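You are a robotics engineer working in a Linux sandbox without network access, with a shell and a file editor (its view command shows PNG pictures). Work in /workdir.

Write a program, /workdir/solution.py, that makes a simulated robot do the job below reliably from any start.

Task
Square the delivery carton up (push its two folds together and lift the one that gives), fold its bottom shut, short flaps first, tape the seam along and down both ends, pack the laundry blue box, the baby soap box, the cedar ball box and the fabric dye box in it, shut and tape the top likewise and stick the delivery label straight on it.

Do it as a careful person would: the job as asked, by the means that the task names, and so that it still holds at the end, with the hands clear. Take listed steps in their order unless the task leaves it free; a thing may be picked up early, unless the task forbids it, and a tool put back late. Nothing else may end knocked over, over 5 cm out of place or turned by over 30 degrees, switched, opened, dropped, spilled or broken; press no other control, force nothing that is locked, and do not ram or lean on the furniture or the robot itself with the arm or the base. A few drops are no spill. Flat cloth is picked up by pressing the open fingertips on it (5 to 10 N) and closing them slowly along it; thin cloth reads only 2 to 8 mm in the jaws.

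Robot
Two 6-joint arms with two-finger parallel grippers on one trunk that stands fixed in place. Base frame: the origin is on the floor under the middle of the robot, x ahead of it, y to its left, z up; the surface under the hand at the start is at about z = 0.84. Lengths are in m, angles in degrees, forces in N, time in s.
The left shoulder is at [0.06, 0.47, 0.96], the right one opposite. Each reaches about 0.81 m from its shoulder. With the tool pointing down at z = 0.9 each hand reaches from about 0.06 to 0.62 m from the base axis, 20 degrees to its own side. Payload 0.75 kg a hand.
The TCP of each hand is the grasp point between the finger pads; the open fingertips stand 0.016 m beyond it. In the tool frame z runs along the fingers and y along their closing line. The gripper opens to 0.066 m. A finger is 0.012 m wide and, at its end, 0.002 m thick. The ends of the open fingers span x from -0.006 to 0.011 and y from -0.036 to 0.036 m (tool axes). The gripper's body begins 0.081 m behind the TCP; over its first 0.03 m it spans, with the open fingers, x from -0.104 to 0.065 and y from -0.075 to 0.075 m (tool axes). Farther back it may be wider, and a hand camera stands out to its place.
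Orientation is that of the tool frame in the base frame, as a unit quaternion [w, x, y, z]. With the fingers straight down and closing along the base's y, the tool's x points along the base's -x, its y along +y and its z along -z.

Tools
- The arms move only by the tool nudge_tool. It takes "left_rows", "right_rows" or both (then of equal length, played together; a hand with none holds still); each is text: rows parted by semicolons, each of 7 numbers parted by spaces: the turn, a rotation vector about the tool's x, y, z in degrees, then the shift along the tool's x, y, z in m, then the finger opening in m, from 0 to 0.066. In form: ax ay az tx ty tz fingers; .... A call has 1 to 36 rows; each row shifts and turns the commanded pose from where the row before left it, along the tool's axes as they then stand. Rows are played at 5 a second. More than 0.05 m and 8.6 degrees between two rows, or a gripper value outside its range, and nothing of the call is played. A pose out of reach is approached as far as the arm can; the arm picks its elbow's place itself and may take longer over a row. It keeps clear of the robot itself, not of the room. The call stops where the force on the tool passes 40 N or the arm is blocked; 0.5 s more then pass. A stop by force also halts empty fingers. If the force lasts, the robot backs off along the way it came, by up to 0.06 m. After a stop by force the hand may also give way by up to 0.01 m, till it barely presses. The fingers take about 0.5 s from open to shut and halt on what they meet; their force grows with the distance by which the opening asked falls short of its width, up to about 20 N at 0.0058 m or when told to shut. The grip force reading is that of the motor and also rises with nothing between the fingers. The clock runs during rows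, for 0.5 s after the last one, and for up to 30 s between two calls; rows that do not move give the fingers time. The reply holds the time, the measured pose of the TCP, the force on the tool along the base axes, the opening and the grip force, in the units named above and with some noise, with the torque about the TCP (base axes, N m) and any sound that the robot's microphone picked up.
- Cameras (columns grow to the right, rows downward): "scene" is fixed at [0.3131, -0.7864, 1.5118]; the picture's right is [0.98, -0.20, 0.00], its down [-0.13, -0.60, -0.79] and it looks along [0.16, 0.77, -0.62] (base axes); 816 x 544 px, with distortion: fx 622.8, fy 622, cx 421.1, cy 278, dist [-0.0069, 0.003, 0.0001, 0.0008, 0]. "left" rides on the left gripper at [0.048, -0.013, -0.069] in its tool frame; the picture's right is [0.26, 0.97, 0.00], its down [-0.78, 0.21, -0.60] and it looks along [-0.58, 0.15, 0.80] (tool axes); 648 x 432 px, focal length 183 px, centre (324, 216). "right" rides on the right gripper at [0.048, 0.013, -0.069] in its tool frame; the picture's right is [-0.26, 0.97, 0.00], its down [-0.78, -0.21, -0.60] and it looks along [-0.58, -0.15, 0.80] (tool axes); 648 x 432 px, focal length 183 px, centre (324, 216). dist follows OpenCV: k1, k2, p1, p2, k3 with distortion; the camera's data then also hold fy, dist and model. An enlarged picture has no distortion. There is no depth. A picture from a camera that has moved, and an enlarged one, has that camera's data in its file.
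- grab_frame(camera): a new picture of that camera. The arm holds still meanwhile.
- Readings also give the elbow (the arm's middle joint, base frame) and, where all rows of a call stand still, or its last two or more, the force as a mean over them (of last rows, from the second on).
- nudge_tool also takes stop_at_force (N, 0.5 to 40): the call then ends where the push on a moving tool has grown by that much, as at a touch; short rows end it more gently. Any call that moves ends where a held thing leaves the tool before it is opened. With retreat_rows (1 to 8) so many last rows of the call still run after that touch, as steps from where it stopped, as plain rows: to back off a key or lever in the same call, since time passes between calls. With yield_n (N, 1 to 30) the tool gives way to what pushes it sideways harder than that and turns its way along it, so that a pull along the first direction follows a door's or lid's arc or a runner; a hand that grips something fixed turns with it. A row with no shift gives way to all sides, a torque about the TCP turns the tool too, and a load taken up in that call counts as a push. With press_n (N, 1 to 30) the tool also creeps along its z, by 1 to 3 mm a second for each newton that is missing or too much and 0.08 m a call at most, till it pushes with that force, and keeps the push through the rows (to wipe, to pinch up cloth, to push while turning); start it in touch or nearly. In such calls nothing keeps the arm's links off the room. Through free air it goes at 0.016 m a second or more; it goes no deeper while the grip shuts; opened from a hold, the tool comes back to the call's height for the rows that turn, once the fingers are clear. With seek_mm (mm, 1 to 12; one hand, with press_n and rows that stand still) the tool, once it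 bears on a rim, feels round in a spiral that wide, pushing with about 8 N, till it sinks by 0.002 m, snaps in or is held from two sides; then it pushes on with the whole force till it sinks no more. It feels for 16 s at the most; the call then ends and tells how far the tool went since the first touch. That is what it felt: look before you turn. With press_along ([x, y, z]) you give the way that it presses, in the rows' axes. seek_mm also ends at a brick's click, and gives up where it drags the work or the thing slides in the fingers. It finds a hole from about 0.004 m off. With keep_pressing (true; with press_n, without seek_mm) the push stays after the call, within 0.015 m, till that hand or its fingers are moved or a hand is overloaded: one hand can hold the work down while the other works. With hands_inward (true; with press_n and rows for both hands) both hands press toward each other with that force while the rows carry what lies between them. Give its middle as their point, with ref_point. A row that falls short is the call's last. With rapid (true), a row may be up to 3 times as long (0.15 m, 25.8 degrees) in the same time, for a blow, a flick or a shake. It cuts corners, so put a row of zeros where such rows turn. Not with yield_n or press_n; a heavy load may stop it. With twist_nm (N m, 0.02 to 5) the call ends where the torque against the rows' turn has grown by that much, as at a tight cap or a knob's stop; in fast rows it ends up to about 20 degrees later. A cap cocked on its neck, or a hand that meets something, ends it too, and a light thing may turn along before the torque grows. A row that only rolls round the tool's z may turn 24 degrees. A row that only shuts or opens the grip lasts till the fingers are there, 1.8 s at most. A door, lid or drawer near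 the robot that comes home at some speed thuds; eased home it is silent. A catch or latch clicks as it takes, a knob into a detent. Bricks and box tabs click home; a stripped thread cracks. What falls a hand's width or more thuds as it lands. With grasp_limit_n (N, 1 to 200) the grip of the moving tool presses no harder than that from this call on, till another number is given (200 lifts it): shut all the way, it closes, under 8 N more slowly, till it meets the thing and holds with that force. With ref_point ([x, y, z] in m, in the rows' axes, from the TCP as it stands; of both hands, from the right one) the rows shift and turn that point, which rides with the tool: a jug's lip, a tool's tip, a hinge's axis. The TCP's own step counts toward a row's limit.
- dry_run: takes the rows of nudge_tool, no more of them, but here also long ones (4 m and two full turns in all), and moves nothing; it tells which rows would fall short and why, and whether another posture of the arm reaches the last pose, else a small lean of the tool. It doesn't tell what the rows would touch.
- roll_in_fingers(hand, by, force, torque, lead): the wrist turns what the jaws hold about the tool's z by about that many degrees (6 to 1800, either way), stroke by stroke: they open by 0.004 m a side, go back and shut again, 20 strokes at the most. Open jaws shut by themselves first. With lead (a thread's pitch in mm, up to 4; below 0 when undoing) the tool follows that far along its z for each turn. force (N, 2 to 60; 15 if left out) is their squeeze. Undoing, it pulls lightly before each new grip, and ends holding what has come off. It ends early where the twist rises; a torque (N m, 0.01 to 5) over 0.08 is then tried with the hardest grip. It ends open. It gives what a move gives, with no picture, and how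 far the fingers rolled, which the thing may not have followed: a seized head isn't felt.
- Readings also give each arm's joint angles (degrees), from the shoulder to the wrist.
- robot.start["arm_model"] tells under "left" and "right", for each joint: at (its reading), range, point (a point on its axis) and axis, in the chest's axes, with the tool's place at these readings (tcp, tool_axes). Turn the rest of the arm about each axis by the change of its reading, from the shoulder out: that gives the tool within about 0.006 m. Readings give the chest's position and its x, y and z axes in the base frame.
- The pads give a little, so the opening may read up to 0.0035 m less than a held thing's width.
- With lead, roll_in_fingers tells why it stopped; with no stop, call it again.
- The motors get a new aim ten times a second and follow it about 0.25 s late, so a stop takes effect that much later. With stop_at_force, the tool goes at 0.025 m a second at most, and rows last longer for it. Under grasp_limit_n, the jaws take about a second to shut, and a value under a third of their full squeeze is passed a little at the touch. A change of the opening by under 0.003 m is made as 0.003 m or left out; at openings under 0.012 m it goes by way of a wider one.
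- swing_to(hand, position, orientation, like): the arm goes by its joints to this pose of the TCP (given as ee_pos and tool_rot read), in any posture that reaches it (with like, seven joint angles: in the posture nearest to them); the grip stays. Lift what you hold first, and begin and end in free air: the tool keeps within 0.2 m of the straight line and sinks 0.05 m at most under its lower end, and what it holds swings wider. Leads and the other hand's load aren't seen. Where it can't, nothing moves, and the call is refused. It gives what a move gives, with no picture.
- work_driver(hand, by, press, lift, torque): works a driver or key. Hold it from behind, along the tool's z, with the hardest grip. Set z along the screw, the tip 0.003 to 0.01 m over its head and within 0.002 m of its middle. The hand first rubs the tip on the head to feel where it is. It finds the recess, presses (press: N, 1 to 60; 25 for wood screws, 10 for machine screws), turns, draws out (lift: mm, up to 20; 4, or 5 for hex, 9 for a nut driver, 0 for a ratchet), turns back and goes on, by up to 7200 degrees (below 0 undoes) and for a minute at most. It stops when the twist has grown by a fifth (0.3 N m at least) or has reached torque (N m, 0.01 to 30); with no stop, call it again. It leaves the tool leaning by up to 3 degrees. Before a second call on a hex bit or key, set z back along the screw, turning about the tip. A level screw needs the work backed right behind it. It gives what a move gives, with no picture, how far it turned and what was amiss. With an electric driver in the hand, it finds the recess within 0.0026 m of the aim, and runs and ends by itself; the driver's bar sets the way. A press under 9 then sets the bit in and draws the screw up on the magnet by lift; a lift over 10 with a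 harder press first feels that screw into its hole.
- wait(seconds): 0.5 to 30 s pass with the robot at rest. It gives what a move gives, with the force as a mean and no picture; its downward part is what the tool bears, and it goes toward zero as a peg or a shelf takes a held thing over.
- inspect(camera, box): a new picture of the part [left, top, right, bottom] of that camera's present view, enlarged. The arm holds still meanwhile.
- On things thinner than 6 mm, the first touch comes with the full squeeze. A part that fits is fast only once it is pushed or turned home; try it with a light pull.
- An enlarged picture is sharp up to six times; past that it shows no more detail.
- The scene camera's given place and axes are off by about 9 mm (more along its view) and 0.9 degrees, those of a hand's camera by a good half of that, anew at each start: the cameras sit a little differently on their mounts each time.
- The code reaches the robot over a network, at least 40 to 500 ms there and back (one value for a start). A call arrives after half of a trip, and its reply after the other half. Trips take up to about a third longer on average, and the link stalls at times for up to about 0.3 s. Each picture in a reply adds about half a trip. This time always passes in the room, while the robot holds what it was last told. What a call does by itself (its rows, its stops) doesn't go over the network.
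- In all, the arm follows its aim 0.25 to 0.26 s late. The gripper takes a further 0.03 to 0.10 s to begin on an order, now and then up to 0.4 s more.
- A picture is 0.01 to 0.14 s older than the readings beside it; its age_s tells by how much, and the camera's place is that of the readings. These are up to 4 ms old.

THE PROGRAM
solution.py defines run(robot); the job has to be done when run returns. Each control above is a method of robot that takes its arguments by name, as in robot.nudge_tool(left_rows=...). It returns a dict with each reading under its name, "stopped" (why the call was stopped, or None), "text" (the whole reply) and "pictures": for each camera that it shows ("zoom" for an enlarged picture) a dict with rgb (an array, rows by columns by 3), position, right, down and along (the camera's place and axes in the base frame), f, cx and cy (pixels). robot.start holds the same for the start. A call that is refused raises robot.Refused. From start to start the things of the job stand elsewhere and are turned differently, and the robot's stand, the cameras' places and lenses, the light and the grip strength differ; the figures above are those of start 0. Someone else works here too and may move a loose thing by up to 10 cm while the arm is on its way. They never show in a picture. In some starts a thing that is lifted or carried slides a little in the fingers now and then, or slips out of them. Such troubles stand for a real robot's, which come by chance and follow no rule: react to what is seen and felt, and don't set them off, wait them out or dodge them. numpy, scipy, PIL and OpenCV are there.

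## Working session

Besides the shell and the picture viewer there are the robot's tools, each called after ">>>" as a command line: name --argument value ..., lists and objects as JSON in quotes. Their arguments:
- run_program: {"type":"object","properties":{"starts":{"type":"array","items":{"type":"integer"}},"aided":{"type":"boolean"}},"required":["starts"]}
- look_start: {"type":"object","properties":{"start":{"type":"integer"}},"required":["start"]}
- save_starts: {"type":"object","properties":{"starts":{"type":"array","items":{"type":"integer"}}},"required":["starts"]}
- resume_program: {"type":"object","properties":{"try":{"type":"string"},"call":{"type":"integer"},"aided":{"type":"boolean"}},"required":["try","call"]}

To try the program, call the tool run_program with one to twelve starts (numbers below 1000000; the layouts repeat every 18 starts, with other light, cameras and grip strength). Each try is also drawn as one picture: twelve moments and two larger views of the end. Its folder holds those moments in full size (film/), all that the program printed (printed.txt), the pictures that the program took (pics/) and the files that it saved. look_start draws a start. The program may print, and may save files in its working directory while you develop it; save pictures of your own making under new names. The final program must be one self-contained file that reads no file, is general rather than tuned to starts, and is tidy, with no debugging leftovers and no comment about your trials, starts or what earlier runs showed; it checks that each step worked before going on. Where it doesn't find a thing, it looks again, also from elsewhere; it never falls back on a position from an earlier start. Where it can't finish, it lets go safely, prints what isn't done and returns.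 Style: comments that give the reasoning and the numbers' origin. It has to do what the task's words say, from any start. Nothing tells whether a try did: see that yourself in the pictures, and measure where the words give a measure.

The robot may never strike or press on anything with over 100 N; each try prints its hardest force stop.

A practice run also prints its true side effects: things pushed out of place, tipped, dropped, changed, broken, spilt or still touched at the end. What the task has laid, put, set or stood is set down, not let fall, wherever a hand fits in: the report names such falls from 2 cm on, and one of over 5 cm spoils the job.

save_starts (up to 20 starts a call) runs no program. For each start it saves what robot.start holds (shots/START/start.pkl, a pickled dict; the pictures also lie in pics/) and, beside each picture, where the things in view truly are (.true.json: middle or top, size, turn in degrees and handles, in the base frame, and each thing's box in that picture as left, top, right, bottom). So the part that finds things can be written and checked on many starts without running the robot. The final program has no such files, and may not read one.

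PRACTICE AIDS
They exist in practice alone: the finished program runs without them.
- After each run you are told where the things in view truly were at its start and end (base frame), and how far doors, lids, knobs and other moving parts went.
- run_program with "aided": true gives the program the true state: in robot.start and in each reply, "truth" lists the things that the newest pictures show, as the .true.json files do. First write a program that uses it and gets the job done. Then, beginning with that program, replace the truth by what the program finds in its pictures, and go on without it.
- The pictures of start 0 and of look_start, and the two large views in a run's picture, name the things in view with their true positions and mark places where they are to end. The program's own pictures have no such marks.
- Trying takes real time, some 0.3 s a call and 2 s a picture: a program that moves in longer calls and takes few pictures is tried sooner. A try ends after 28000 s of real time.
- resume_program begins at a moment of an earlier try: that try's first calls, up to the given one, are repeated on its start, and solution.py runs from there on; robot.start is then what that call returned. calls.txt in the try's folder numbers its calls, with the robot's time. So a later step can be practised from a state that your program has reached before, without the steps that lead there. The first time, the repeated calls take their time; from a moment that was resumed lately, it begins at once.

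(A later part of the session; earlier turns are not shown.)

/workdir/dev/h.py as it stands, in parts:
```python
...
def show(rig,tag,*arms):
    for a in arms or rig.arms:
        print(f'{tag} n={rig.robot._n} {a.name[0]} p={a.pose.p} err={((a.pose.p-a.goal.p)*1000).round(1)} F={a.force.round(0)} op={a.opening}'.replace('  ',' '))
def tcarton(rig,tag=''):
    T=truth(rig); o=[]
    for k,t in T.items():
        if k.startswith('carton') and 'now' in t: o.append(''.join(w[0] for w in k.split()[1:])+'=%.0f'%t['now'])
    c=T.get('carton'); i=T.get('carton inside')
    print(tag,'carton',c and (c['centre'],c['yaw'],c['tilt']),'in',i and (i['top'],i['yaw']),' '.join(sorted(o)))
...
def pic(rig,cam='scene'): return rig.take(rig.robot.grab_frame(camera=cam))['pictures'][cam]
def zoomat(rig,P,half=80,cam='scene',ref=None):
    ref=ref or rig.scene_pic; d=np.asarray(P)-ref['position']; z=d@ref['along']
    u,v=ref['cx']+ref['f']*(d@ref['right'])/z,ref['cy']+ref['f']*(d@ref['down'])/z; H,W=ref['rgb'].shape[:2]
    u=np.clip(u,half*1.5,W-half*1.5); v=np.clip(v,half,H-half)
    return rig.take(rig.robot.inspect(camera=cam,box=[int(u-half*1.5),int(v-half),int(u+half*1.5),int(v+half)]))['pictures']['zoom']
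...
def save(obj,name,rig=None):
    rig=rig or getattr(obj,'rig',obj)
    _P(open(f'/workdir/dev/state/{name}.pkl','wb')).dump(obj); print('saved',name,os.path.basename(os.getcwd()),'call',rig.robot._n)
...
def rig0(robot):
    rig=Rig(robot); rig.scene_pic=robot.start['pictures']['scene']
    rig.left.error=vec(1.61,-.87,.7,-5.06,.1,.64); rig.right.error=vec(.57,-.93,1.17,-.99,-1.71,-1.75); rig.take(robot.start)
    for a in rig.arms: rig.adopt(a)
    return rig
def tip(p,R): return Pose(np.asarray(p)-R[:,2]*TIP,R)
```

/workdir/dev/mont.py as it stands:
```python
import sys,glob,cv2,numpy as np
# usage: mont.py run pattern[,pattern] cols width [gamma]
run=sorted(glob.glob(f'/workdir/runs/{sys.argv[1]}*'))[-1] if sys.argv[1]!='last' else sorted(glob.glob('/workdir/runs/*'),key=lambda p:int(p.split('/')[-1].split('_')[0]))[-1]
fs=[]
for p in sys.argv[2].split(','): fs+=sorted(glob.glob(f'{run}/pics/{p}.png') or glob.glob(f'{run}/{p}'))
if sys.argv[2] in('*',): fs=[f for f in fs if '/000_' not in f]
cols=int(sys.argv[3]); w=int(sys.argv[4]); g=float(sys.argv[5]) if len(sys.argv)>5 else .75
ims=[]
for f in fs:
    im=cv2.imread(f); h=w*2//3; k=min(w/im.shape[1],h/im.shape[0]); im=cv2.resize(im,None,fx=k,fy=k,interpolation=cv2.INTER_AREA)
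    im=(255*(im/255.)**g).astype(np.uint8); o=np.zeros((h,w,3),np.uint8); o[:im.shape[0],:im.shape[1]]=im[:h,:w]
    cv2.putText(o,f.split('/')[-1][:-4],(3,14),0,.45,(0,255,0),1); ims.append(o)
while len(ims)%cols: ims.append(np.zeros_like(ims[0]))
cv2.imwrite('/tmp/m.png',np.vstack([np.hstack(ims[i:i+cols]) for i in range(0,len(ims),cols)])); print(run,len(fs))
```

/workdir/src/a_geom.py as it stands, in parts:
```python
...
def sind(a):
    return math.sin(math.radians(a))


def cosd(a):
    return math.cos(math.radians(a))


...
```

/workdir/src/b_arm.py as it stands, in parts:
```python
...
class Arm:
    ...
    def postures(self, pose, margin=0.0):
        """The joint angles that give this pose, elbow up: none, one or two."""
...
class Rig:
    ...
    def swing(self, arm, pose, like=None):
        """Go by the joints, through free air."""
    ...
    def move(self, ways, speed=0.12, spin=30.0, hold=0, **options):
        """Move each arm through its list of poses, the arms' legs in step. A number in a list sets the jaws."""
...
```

>>> run_program --starts '[0]' --aided true

```text
start 0: the program ran to its end; ended at 78 s after 62 calls; force stops 0; side effects: none; picture: runs/012_start0/film.png
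truly, at the start (base frame, m): laundry blue box middle [0.439, 0.193, 0.869], turned -89.0 degrees; delivery carton inside top [0.4, -0.115, 0.918], turned -90.0 degrees; baby soap box middle [0.442, 0.083, 0.868], turned -89.0 degrees; cedar ball box middle [0.354, 0.191, 0.87], turned -89.0 degrees; fabric dye box middle [0.357, 0.081, 0.867], turned -89.0 degrees; delivery label middle [0.566, 0.141, 0.926], turned -89.0 degrees; delivery carton left bottom flap middle [0.36, -0.08, 0.848], turned to 0.0 degrees (shut 90.0, open 0.0); goods board middle [0.486, 0.139, 0.845], turned -89.0 degrees; delivery carton front bottom flap middle [0.356, -0.115, 0.842], turned to 0.0 degrees (shut 90.0, open 0.0); delivery carton left wall middle [0.445, -0.08, 0.848], turned to 2.0 degrees (shut 90.0, open 0.0); delivery carton back bottom flap middle [0.356, -0.265, 0.851], turned to 0.0 degrees (shut 90.0, open 0.0); label feeder middle [0.592, 0.142, 0.888], turned -89.0 degrees; delivery carton right bottom flap middle [0.36, -0.3, 0.844], turned to -0.0 degrees (shut 90.0, open 0.0); delivery carton back wall middle [0.445, -0.265, 0.851], turned to 178.0 degrees (shut 90.0, open 0.0); delivery carton left top flap middle [0.53, -0.08, 0.848], turned to 0.0 degrees (shut 90.0, open 0.0); delivery carton front top flap middle [0.534, -0.115, 0.842], turned to 0.0 degrees (shut 90.0, open 0.0)
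truly, at the end (base frame, m): laundry blue box middle [0.441, 0.201, 0.869], turned -90.0 degrees; delivery carton inside top [0.408, -0.075, 0.918], turned -92.0 degrees; baby soap box middle [0.447, 0.109, 0.868], turned -92.0 degrees; cedar ball box middle [0.356, 0.201, 0.87], turned -90.0 degrees; fabric dye box middle [0.355, 0.091, 0.867], turned -90.0 degrees; delivery label middle [0.566, 0.146, 0.926], turned -90.0 degrees; delivery carton left wall middle [0.454, -0.041, 0.848], turned to 2.0 degrees (shut 90.0, open 0.0); delivery carton left bottom flap middle [0.369, -0.038, 0.848], turned to 0.2 degrees (shut 90.0, open 0.0); delivery carton right wall middle [0.445, -0.262, 0.844], turned to 2.0 degrees (shut 90.0, open 0.0); delivery carton right bottom flap middle [0.361, -0.258, 0.844], turned to 0.0 degrees (shut 90.0, open 0.0); red tape gun middle [0.463, -0.471, 0.88], turned 4.0 degrees; delivery carton back wall middle [0.447, -0.226, 0.851], turned to 178.0 degrees (shut 90.0, open 0.0); goods board middle [0.486, 0.146, 0.845], turned -90.0 degrees; delivery carton front bottom flap middle [0.364, -0.073, 0.842], turned to 0.1 degrees (shut 90.0, open 0.0); tape gun board middle [0.463, -0.473, 0.845], turned -86.0 degrees; delivery carton back bottom flap middle [0.358, -0.223, 0.851], turned to 0.2 degrees (shut 90.0, open 0.0)
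truly, parts that move: delivery carton left bottom flap turns from 90 (shut) to 0 (open) degrees: 0 at the start, 0 to 0.4 on the way, 0.2 at the end; delivery carton front bottom flap turns from 90 (shut) to 0 (open) degrees: 0 at the start, -0.1 to 0.1 on the way, 0.1 at the end; delivery carton left wall turns from 90 (shut) to 0 (open) degrees: 2 at the start, 2 to 2 on the way, 2 at the end; delivery carton back bottom flap turns from 90 (shut) to 0 (open) degrees: 0 at the start, 0 to 0.2 on the way, 0.2 at the end; delivery carton right bottom flap turns from 90 (shut) to 0 (open) degrees: -0 at the start, -0 to -0 on the way, 0 at the end; delivery carton back wall turns from 90 (shut) to 0 (open) degrees: 178 at the start, 178 to 178 on the way, 178 at the end; delivery carton left top flap turns from 90 (shut) to 0 (open) degrees: 0 at the start, 0 to 0 on the way, 0 at the end; delivery carton front top flap turns from 90 (shut) to 0 (open) degrees: 0 at the start, 0 to 0 on the way, 0 at the end
0.848, 0.866] [ -1. -14.  -9.]|0 0 3 [2.0, 2.0, 0.852, 0.875] [ -2. -19.  -7.]|0 0 4 [2.0, 2.0, 0.855, 0.883] [ -2. -23.  -7.]|0 0 5 [2.0, 2.0, 0.859, 0.892] [ -1. -28.  -5.]|
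down n=17 l p=[0.411 0.011 0.869] err=[ 1.6 -1.8 11.7] F=[-1. -2. 11.] op=0.0
down n=17 r p=[ 0.409 -0.387 0.859] err=[0.2 0.9 0.5] F=[2. 0. 6.] op=0.0
in n=18 l p=[0.411 0.006 0.862] err=[2.2 3.4 5.1] F=[-13. 19.  6.] op=0.0
in n=18 r p=[ 0.412 -0.376 0.858] err=[ 3.1 -16.5 -0.1] F=[-16. -22. 10.] op=0.0
[2.0, 2.0, 0.842, 0.851]
6 -6 1 [2.0, 2.0, 0.845, 0.857] [ -2. -15.  -8.]|6 -6 2 [2.0, 2.0, 0.848, 0.866] [ -1. -17.  -9.]|6 -6 3 [2.0, 2.0, 0.852, 0.874] [ -1. -22.  -7.]|6 -6 4 [2.0, 2.0, 0.855, 0.883] [ -1. -24.  -6.]|6 -6 5 [2.0, 2.0, 0.859, 0.893] [ -2. -29.  -4.]|
down n=29 l p=[0.414 0.014 0.871] err=[ 2.4 -2.8 14.6] F=[ 1. -4. 13.] op=0.0
down n=29 r p=[ 0.411 -0.382 0.859] err=[-0.5 0.8 0. ] F=[3. 1. 6.] op=0.0
in n=30 l p=[0.412 0.006 0.866] err=[ 1.2 -1.3 9.3] F=[-10. 14.  7.] op=0.0
in n=30 r p=[ 0.412 -0.36  0.859] err=[ 1.2 -4.7 -0.1] F=[-11. -8.  2.] op=0.0
[2.0, 2.0, 0.842, 0.851]
12 -12 1 [2.0, 2.0, 0.845, 0.858] [ -2.  -4. -10.]|12 -12 2 [2.0, 2.0, 0.848, 0.867] [ 0. -7. -9.]|12 -12 3 [2.0, 2.0, 0.851, 0.874] [  0. -11. -10.]|12 -12 4 [2.0, 2.0, 0.855, 0.883] [  0. -14.  -9.]|12 -12 5 [2.0, 2.0, 0.859, 0.893] [ -1. -20.  -8.]|
down n=41 l p=[0.419 0.031 0.877] err=[ 2. -5.9 20. ] F=[ 0. -3. 16.] op=0.0
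down n=41 r p=[ 0.419 -0.367 0.858] err=[1.7 0.1 0.4] F=[ 4. -1. 7.] op=0.0
in n=42 l p=[0.419 0.022 0.869] err=[ 2.2 -4.7 11.6] F=[-8. 9. 7.] op=0.0
in n=42 r p=[ 0.421 -0.352 0.858] err=[ 3.9 -13.3  0.5] F=[-18. -21. 17.] op=0.0
[2.0, 2.0, 0.842, 0.851]
6 6 1 [2.0, 2.0, 0.845, 0.857] [  2. -14.  -9.]|6 6 2 [2.0, 2.0, 0.849, 0.867] [  1. -14.  -8.]|6 6 3 [2.0, 2.0, 0.852, 0.876] [  2. -18.  -8.]|6 6 4 [2.0, 2.0, 0.855, 0.884] [  1. -21.  -8.]|6 6 5 [2.0, 2.0, 0.859, 0.892] [  1. -27.  -7.]|
down n=53 l p=[0.419 0.039 0.871] err=[ 2.6 -3.7 12.5] F=[ 2. -3. 14.] op=0.0
down n=53 r p=[ 0.417 -0.352 0.859] err=[0.5 0.5 0.1] F=[3. 1. 6.] op=0.0
in n=54 l p=[0.421 0.033 0.871] err=[ 5.3 0.3 12.6] F=[-9. 14. 9.] op=0.0
in n=54 r p=[ 0.422 -0.345 0.859] err=[ 5.7 -20.  0.4] F=[-11. -24.  4.] op=0.0
[2.0, 2.0, 0.842, 0.851]
-6 -12 1 [2.0, 2.0, 0.844, 0.857] [ -1. -20.  -8.]|-6 -12 2 [2.0, 2.0, 0.848, 0.865] [ -3. -21.  -8.]|-6 -12 3 [2.0, 2.0, 0.852, 0.874] [ -2. -24.  -7.]|-6 -12 4 [2.0, 2.0, 0.855, 0.883] [ -2. -28.  -5.]|-6 -12 5 [2.0, 2.0, 0.86, 0.894] [ -1. -32.  -4.]|
```

```bash
cd /workdir
cat > /workdir/solution.py <<'E'
import sys; sys.path.insert(0,'/workdir/dev')
from h import *
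def run(robot):
    g=rig0(robot); L,R=g.arms
    RL=aim(-5,48,90); RR=aim(90,68)
    a=vec(.312,-.10,.8465); b=vec(.41,-.386,.842)
    print(L.postures(tip(a,RL)))
    g.swing(R,tip(b+.1*Z,RR)); g.swing(L,tip(a+.1*Z,RL))
    g.move({L:(tip(a+.02*Z,RL),0.0),R:(tip(b+.03*Z,RR),0.0)})
    g.move({L:tip(a,RL),R:tip(b,RR)},speed=.04); show(g,'down')
    g.move({L:tip(a+.012*X,RL)},speed=.03); zoomat(g,a,50)
    g.move({L:tip(a+.012*X-.012*Z,RL),R:tip(b+.018*Y,RR)},speed=.03); show(g,'in'); zoomat(g,a,50); pic(g); tcarton(g)
    def at(a): return tip((.41,-.225-.143*cosd(a),.8415+.143*sind(a)),RR)
    for a0,a1 in ((0,15),(15,30),(30,45)):
        g.move({R:[at(a) for a in np.arange(a0,a1+.1,3)]},speed=.06); show(g,str(a1),R); tcarton(g)
    pic(g); save(g,'sq45')
E
```

```text
(no output)
```

>>> run_program --starts '[0]' --aided true

```text
start 0: the program ran to its end; ended at 16 s after 13 calls; force stops 0; side effects: pc carton right is still touched; pc carton front bottom is still touched; picture: runs/013_start0/film.png
truly, at the start (base frame, m): laundry blue box middle [0.439, 0.193, 0.869], turned -89.0 degrees; delivery carton inside top [0.4, -0.115, 0.918], turned -90.0 degrees; baby soap box middle [0.442, 0.083, 0.868], turned -89.0 degrees; cedar ball box middle [0.354, 0.191, 0.87], turned -89.0 degrees; fabric dye box middle [0.357, 0.081, 0.867], turned -89.0 degrees; delivery label middle [0.566, 0.141, 0.926], turned -89.0 degrees; delivery carton left bottom flap middle [0.36, -0.08, 0.848], turned to 0.0 degrees (shut 90.0, open 0.0); goods board middle [0.486, 0.139, 0.845], turned -89.0 degrees; delivery carton front bottom flap middle [0.356, -0.115, 0.842], turned to 0.0 degrees (shut 90.0, open 0.0); delivery carton left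 wall middle [0.445, -0.08, 0.848], turned to 2.0 degrees (shut 90.0, open 0.0); delivery carton back bottom flap middle [0.356, -0.265, 0.851], turned to 0.0 degrees (shut 90.0, open 0.0); label feeder middle [0.592, 0.142, 0.888], turned -89.0 degrees; delivery carton right bottom flap middle [0.36, -0.3, 0.844], turned to -0.0 degrees (shut 90.0, open 0.0); delivery carton back wall middle [0.445, -0.265, 0.851], turned to 178.0 degrees (shut 90.0, open 0.0); delivery carton left top flap middle [0.53, -0.08, 0.848], turned to 0.0 degrees (shut 90.0, open 0.0); delivery carton front top flap middle [0.534, -0.115, 0.842], turned to 0.0 degrees (shut 90.0, open 0.0)
truly, at the end (base frame, m): laundry blue box middle [0.439, 0.193, 0.869], turned -89.0 degrees; delivery carton inside top [0.403, -0.116, 0.919], turned -90.0 degrees; baby soap box middle [0.442, 0.083, 0.868], turned -89.0 degrees; cedar ball box middle [0.354, 0.191, 0.87], turned -89.0 degrees; fabric dye box middle [0.357, 0.081, 0.867], turned -89.0 degrees; delivery label middle [0.566, 0.141, 0.926], turned -89.0 degrees; delivery carton front bottom flap middle [0.359, -0.116, 0.842], turned to 0.1 degrees (shut 90.0, open 0.0); delivery carton left bottom flap middle [0.362, -0.056, 0.9], turned to -0.0 degrees (shut 90.0, open 0.0); delivery carton right wall middle [0.449, -0.278, 0.898], turned to 47.1 degrees (shut 90.0, open 0.0); delivery carton right bottom flap middle [0.364, -0.279, 0.897], turned to -0.0 degrees (shut 90.0, open 0.0); delivery carton back wall middle [0.448, -0.218, 0.956], turned to 132.9 degrees (shut 90.0, open 0.0); delivery carton back bottom flap middle [0.36, -0.218, 0.955], turned to 0.0 degrees (shut 90.0, open 0.0); delivery carton left wall middle [0.447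, -0.055, 0.9], turned to 47.1 degrees (shut 90.0, open 0.0); delivery carton right top flap middle [0.534, -0.277, 0.898], turned to -0.0 degrees (shut 90.0, open 0.0); red tape gun middle [0.463, -0.471, 0.88], turned 4.0 degrees; delivery carton back top flap middle [0.537, -0.217, 0.956], turned to 0.0 degrees (shut 90.0, open 0.0)
truly, parts that move: delivery carton left bottom flap turns from 90 (shut) to 0 (open) degrees: 0 at the start, 0 to 0 on the way, -0 at the end; delivery carton front bottom flap turns from 90 (shut) to 0 (open) degrees: 0 at the start, -0.1 to 0.1 on the way, 0.1 at the end; delivery carton left wall turns from 90 (shut) to 0 (open) degrees: 2 at the start, 2 to 47.1 on the way, 47.1 at the end; delivery carton back bottom flap turns from 90 (shut) to 0 (open) degrees: 0 at the start, 0 to 0 on the way, 0 at the end; delivery carton right bottom flap turns from 90 (shut) to 0 (open) degrees: -0 at the start, -0 to -0 on the way, -0 at the end; delivery carton back wall turns from 90 (shut) to 0 (open) degrees: 178 at the start, 132.9 to 178 on the way, 132.9 at the end; delivery carton left top flap turns from 90 (shut) to 0 (open) degrees: 0 at the start, 0 to 0 on the way, 0 at the end; delivery carton front top flap turns from 90 (shut) to 0 (open) degrees: 0 at the start, 0 to 0 on the way, 0 at the end
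[array([-79.033,  54.36 ,  50.993,  43.926,  68.021,   1.234])]
down n=5 l p=[ 0.3  -0.099 0.86 ] err=[-1.1 0.  1.4] F=[ 0. -4. 4.] op=0.0
down n=5 r p=[ 0.413 -0.389 0.863] err=[3. 3.1 6.1] F=[ 1. 2. 14.] op=0.0
in n=8 l p=[ 0.315 -0.101 0.859] err=[ 1.3 -2. 12.9] F=[ -1. -10. 13.] op=0.0
in n=8 r p=[ 0.414 -0.383 0.86 ] err=[ 4.3 -9.1 2.7] F=[ -2. -12. 12.] op=0.0
 carton None in ([0.403, -0.117, 0.919], -90.0) bbf=0 btf=0 bw=177 fbf=-0 lbf=-0 lw=3 rbf=-0 rtf=-0
15 n=11 r p=[ 0.413 -0.379 0.893] err=[ 2.5 -9.4 -0.7] F=[ 0. -8. -9.] op=0.0
 carton None in ([0.403, -0.117, 0.919], -90.0) bbf=0 btf=0 bw=164 fbf=0 lbf=-0 lw=16 rbf=-0 rtf=-0
30 n=12 r p=[ 0.414 -0.364 0.927] err=[ 3.9 -9.6 -0.5] F=[ -0. -10. -5.] op=0.0
 carton None in ([0.403, -0.116, 0.919], -90.0) bbf=0 btf=0 bw=150 fbf=0 lbf=-0 lw=30 rbf=-0 rtf=-0
45 n=13 r p=[ 0.414 -0.338 0.962] err=[ 4.3 -6.  4.3] F=[-2. -5. -4.] op=0.0
 carton None in ([0.403, -0.116, 0.918], -90.0) bbf=0 btf=0 bw=133 fbf=-0 lbf=-0 lw=47 rbf=-0 rtf=-0
saved sq45 013_start0 call 14
```

```bash
cd /workdir; python3 dev/mont.py last '*' 2 540 0.7
```

```text
/workdir/runs/013_start0 4
```

View /tmp/m.png

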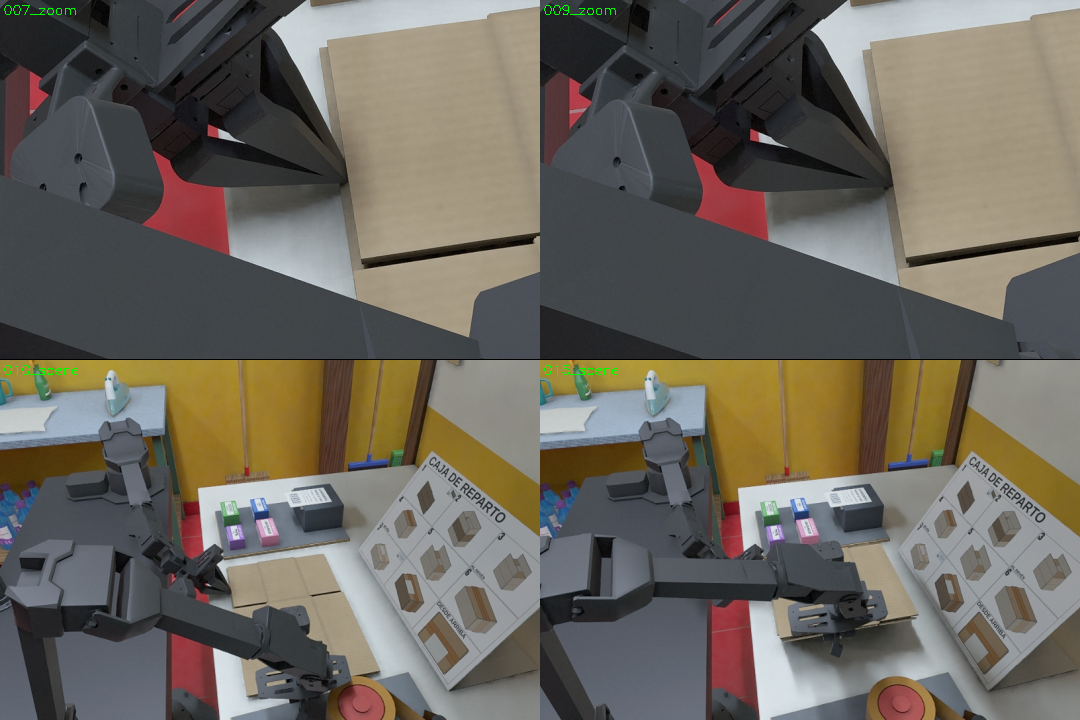

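```bash
cd /workdir; ls; wc -l src/* dev/*.py; cat solution.py
```

```text
dev
pics
runs
shots
solution.py
src
start0
      0 src/__pycache__
    167 src/a_geom.py
    257 src/b_arm.py
     20 dev/cal1.py
     33 dev/cal2.py
     40 dev/h.py
     16 dev/kin.py
    145 dev/lib.py
     14 dev/mont.py
     18 dev/rect.py
     21 dev/sysid.py
     95 dev/vis.py
    826 total
import sys; sys.path.insert(0,'/workdir/dev')
from h import *
def run(robot):
    g=rig0(robot); L,R=g.arms
    RL=aim(-5,48,90); RR=aim(90,68)
    a=vec(.312,-.10,.8465); b=vec(.41,-.386,.842)
    print(L.postures(tip(a,RL)))
    g.swing(R,tip(b+.1*Z,RR)); g.swing(L,tip(a+.1*Z,RL))
    g.move({L:(tip(a+.02*Z,RL),0.0),R:(tip(b+.03*Z,RR),0.0)})
    g.move({L:tip(a,RL),R:tip(b,RR)},speed=.04); show(g,'down')
    g.move({L:tip(a+.012*X,RL)},speed=.03); zoomat(g,a,50)
    g.move({L:tip(a+.012*X-.012*Z,RL),R:tip(b+.018*Y,RR)},speed=.03); show(g,'in'); zoomat(g,a,50); pic(g); tcarton(g)
    def at(a): return tip((.41,-.225-.143*cosd(a),.8415+.143*sind(a)),RR)
    for a0,a1 in ((0,15),(15,30),(30,45)):
        g.move({R:[at(a) for a in np.arange(a0,a1+.1,3)]},speed=.06); show(g,str(a1),R); tcarton(g)
    pic(g); save(g,'sq45')wc: src/__pycache__: Is a directory
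```

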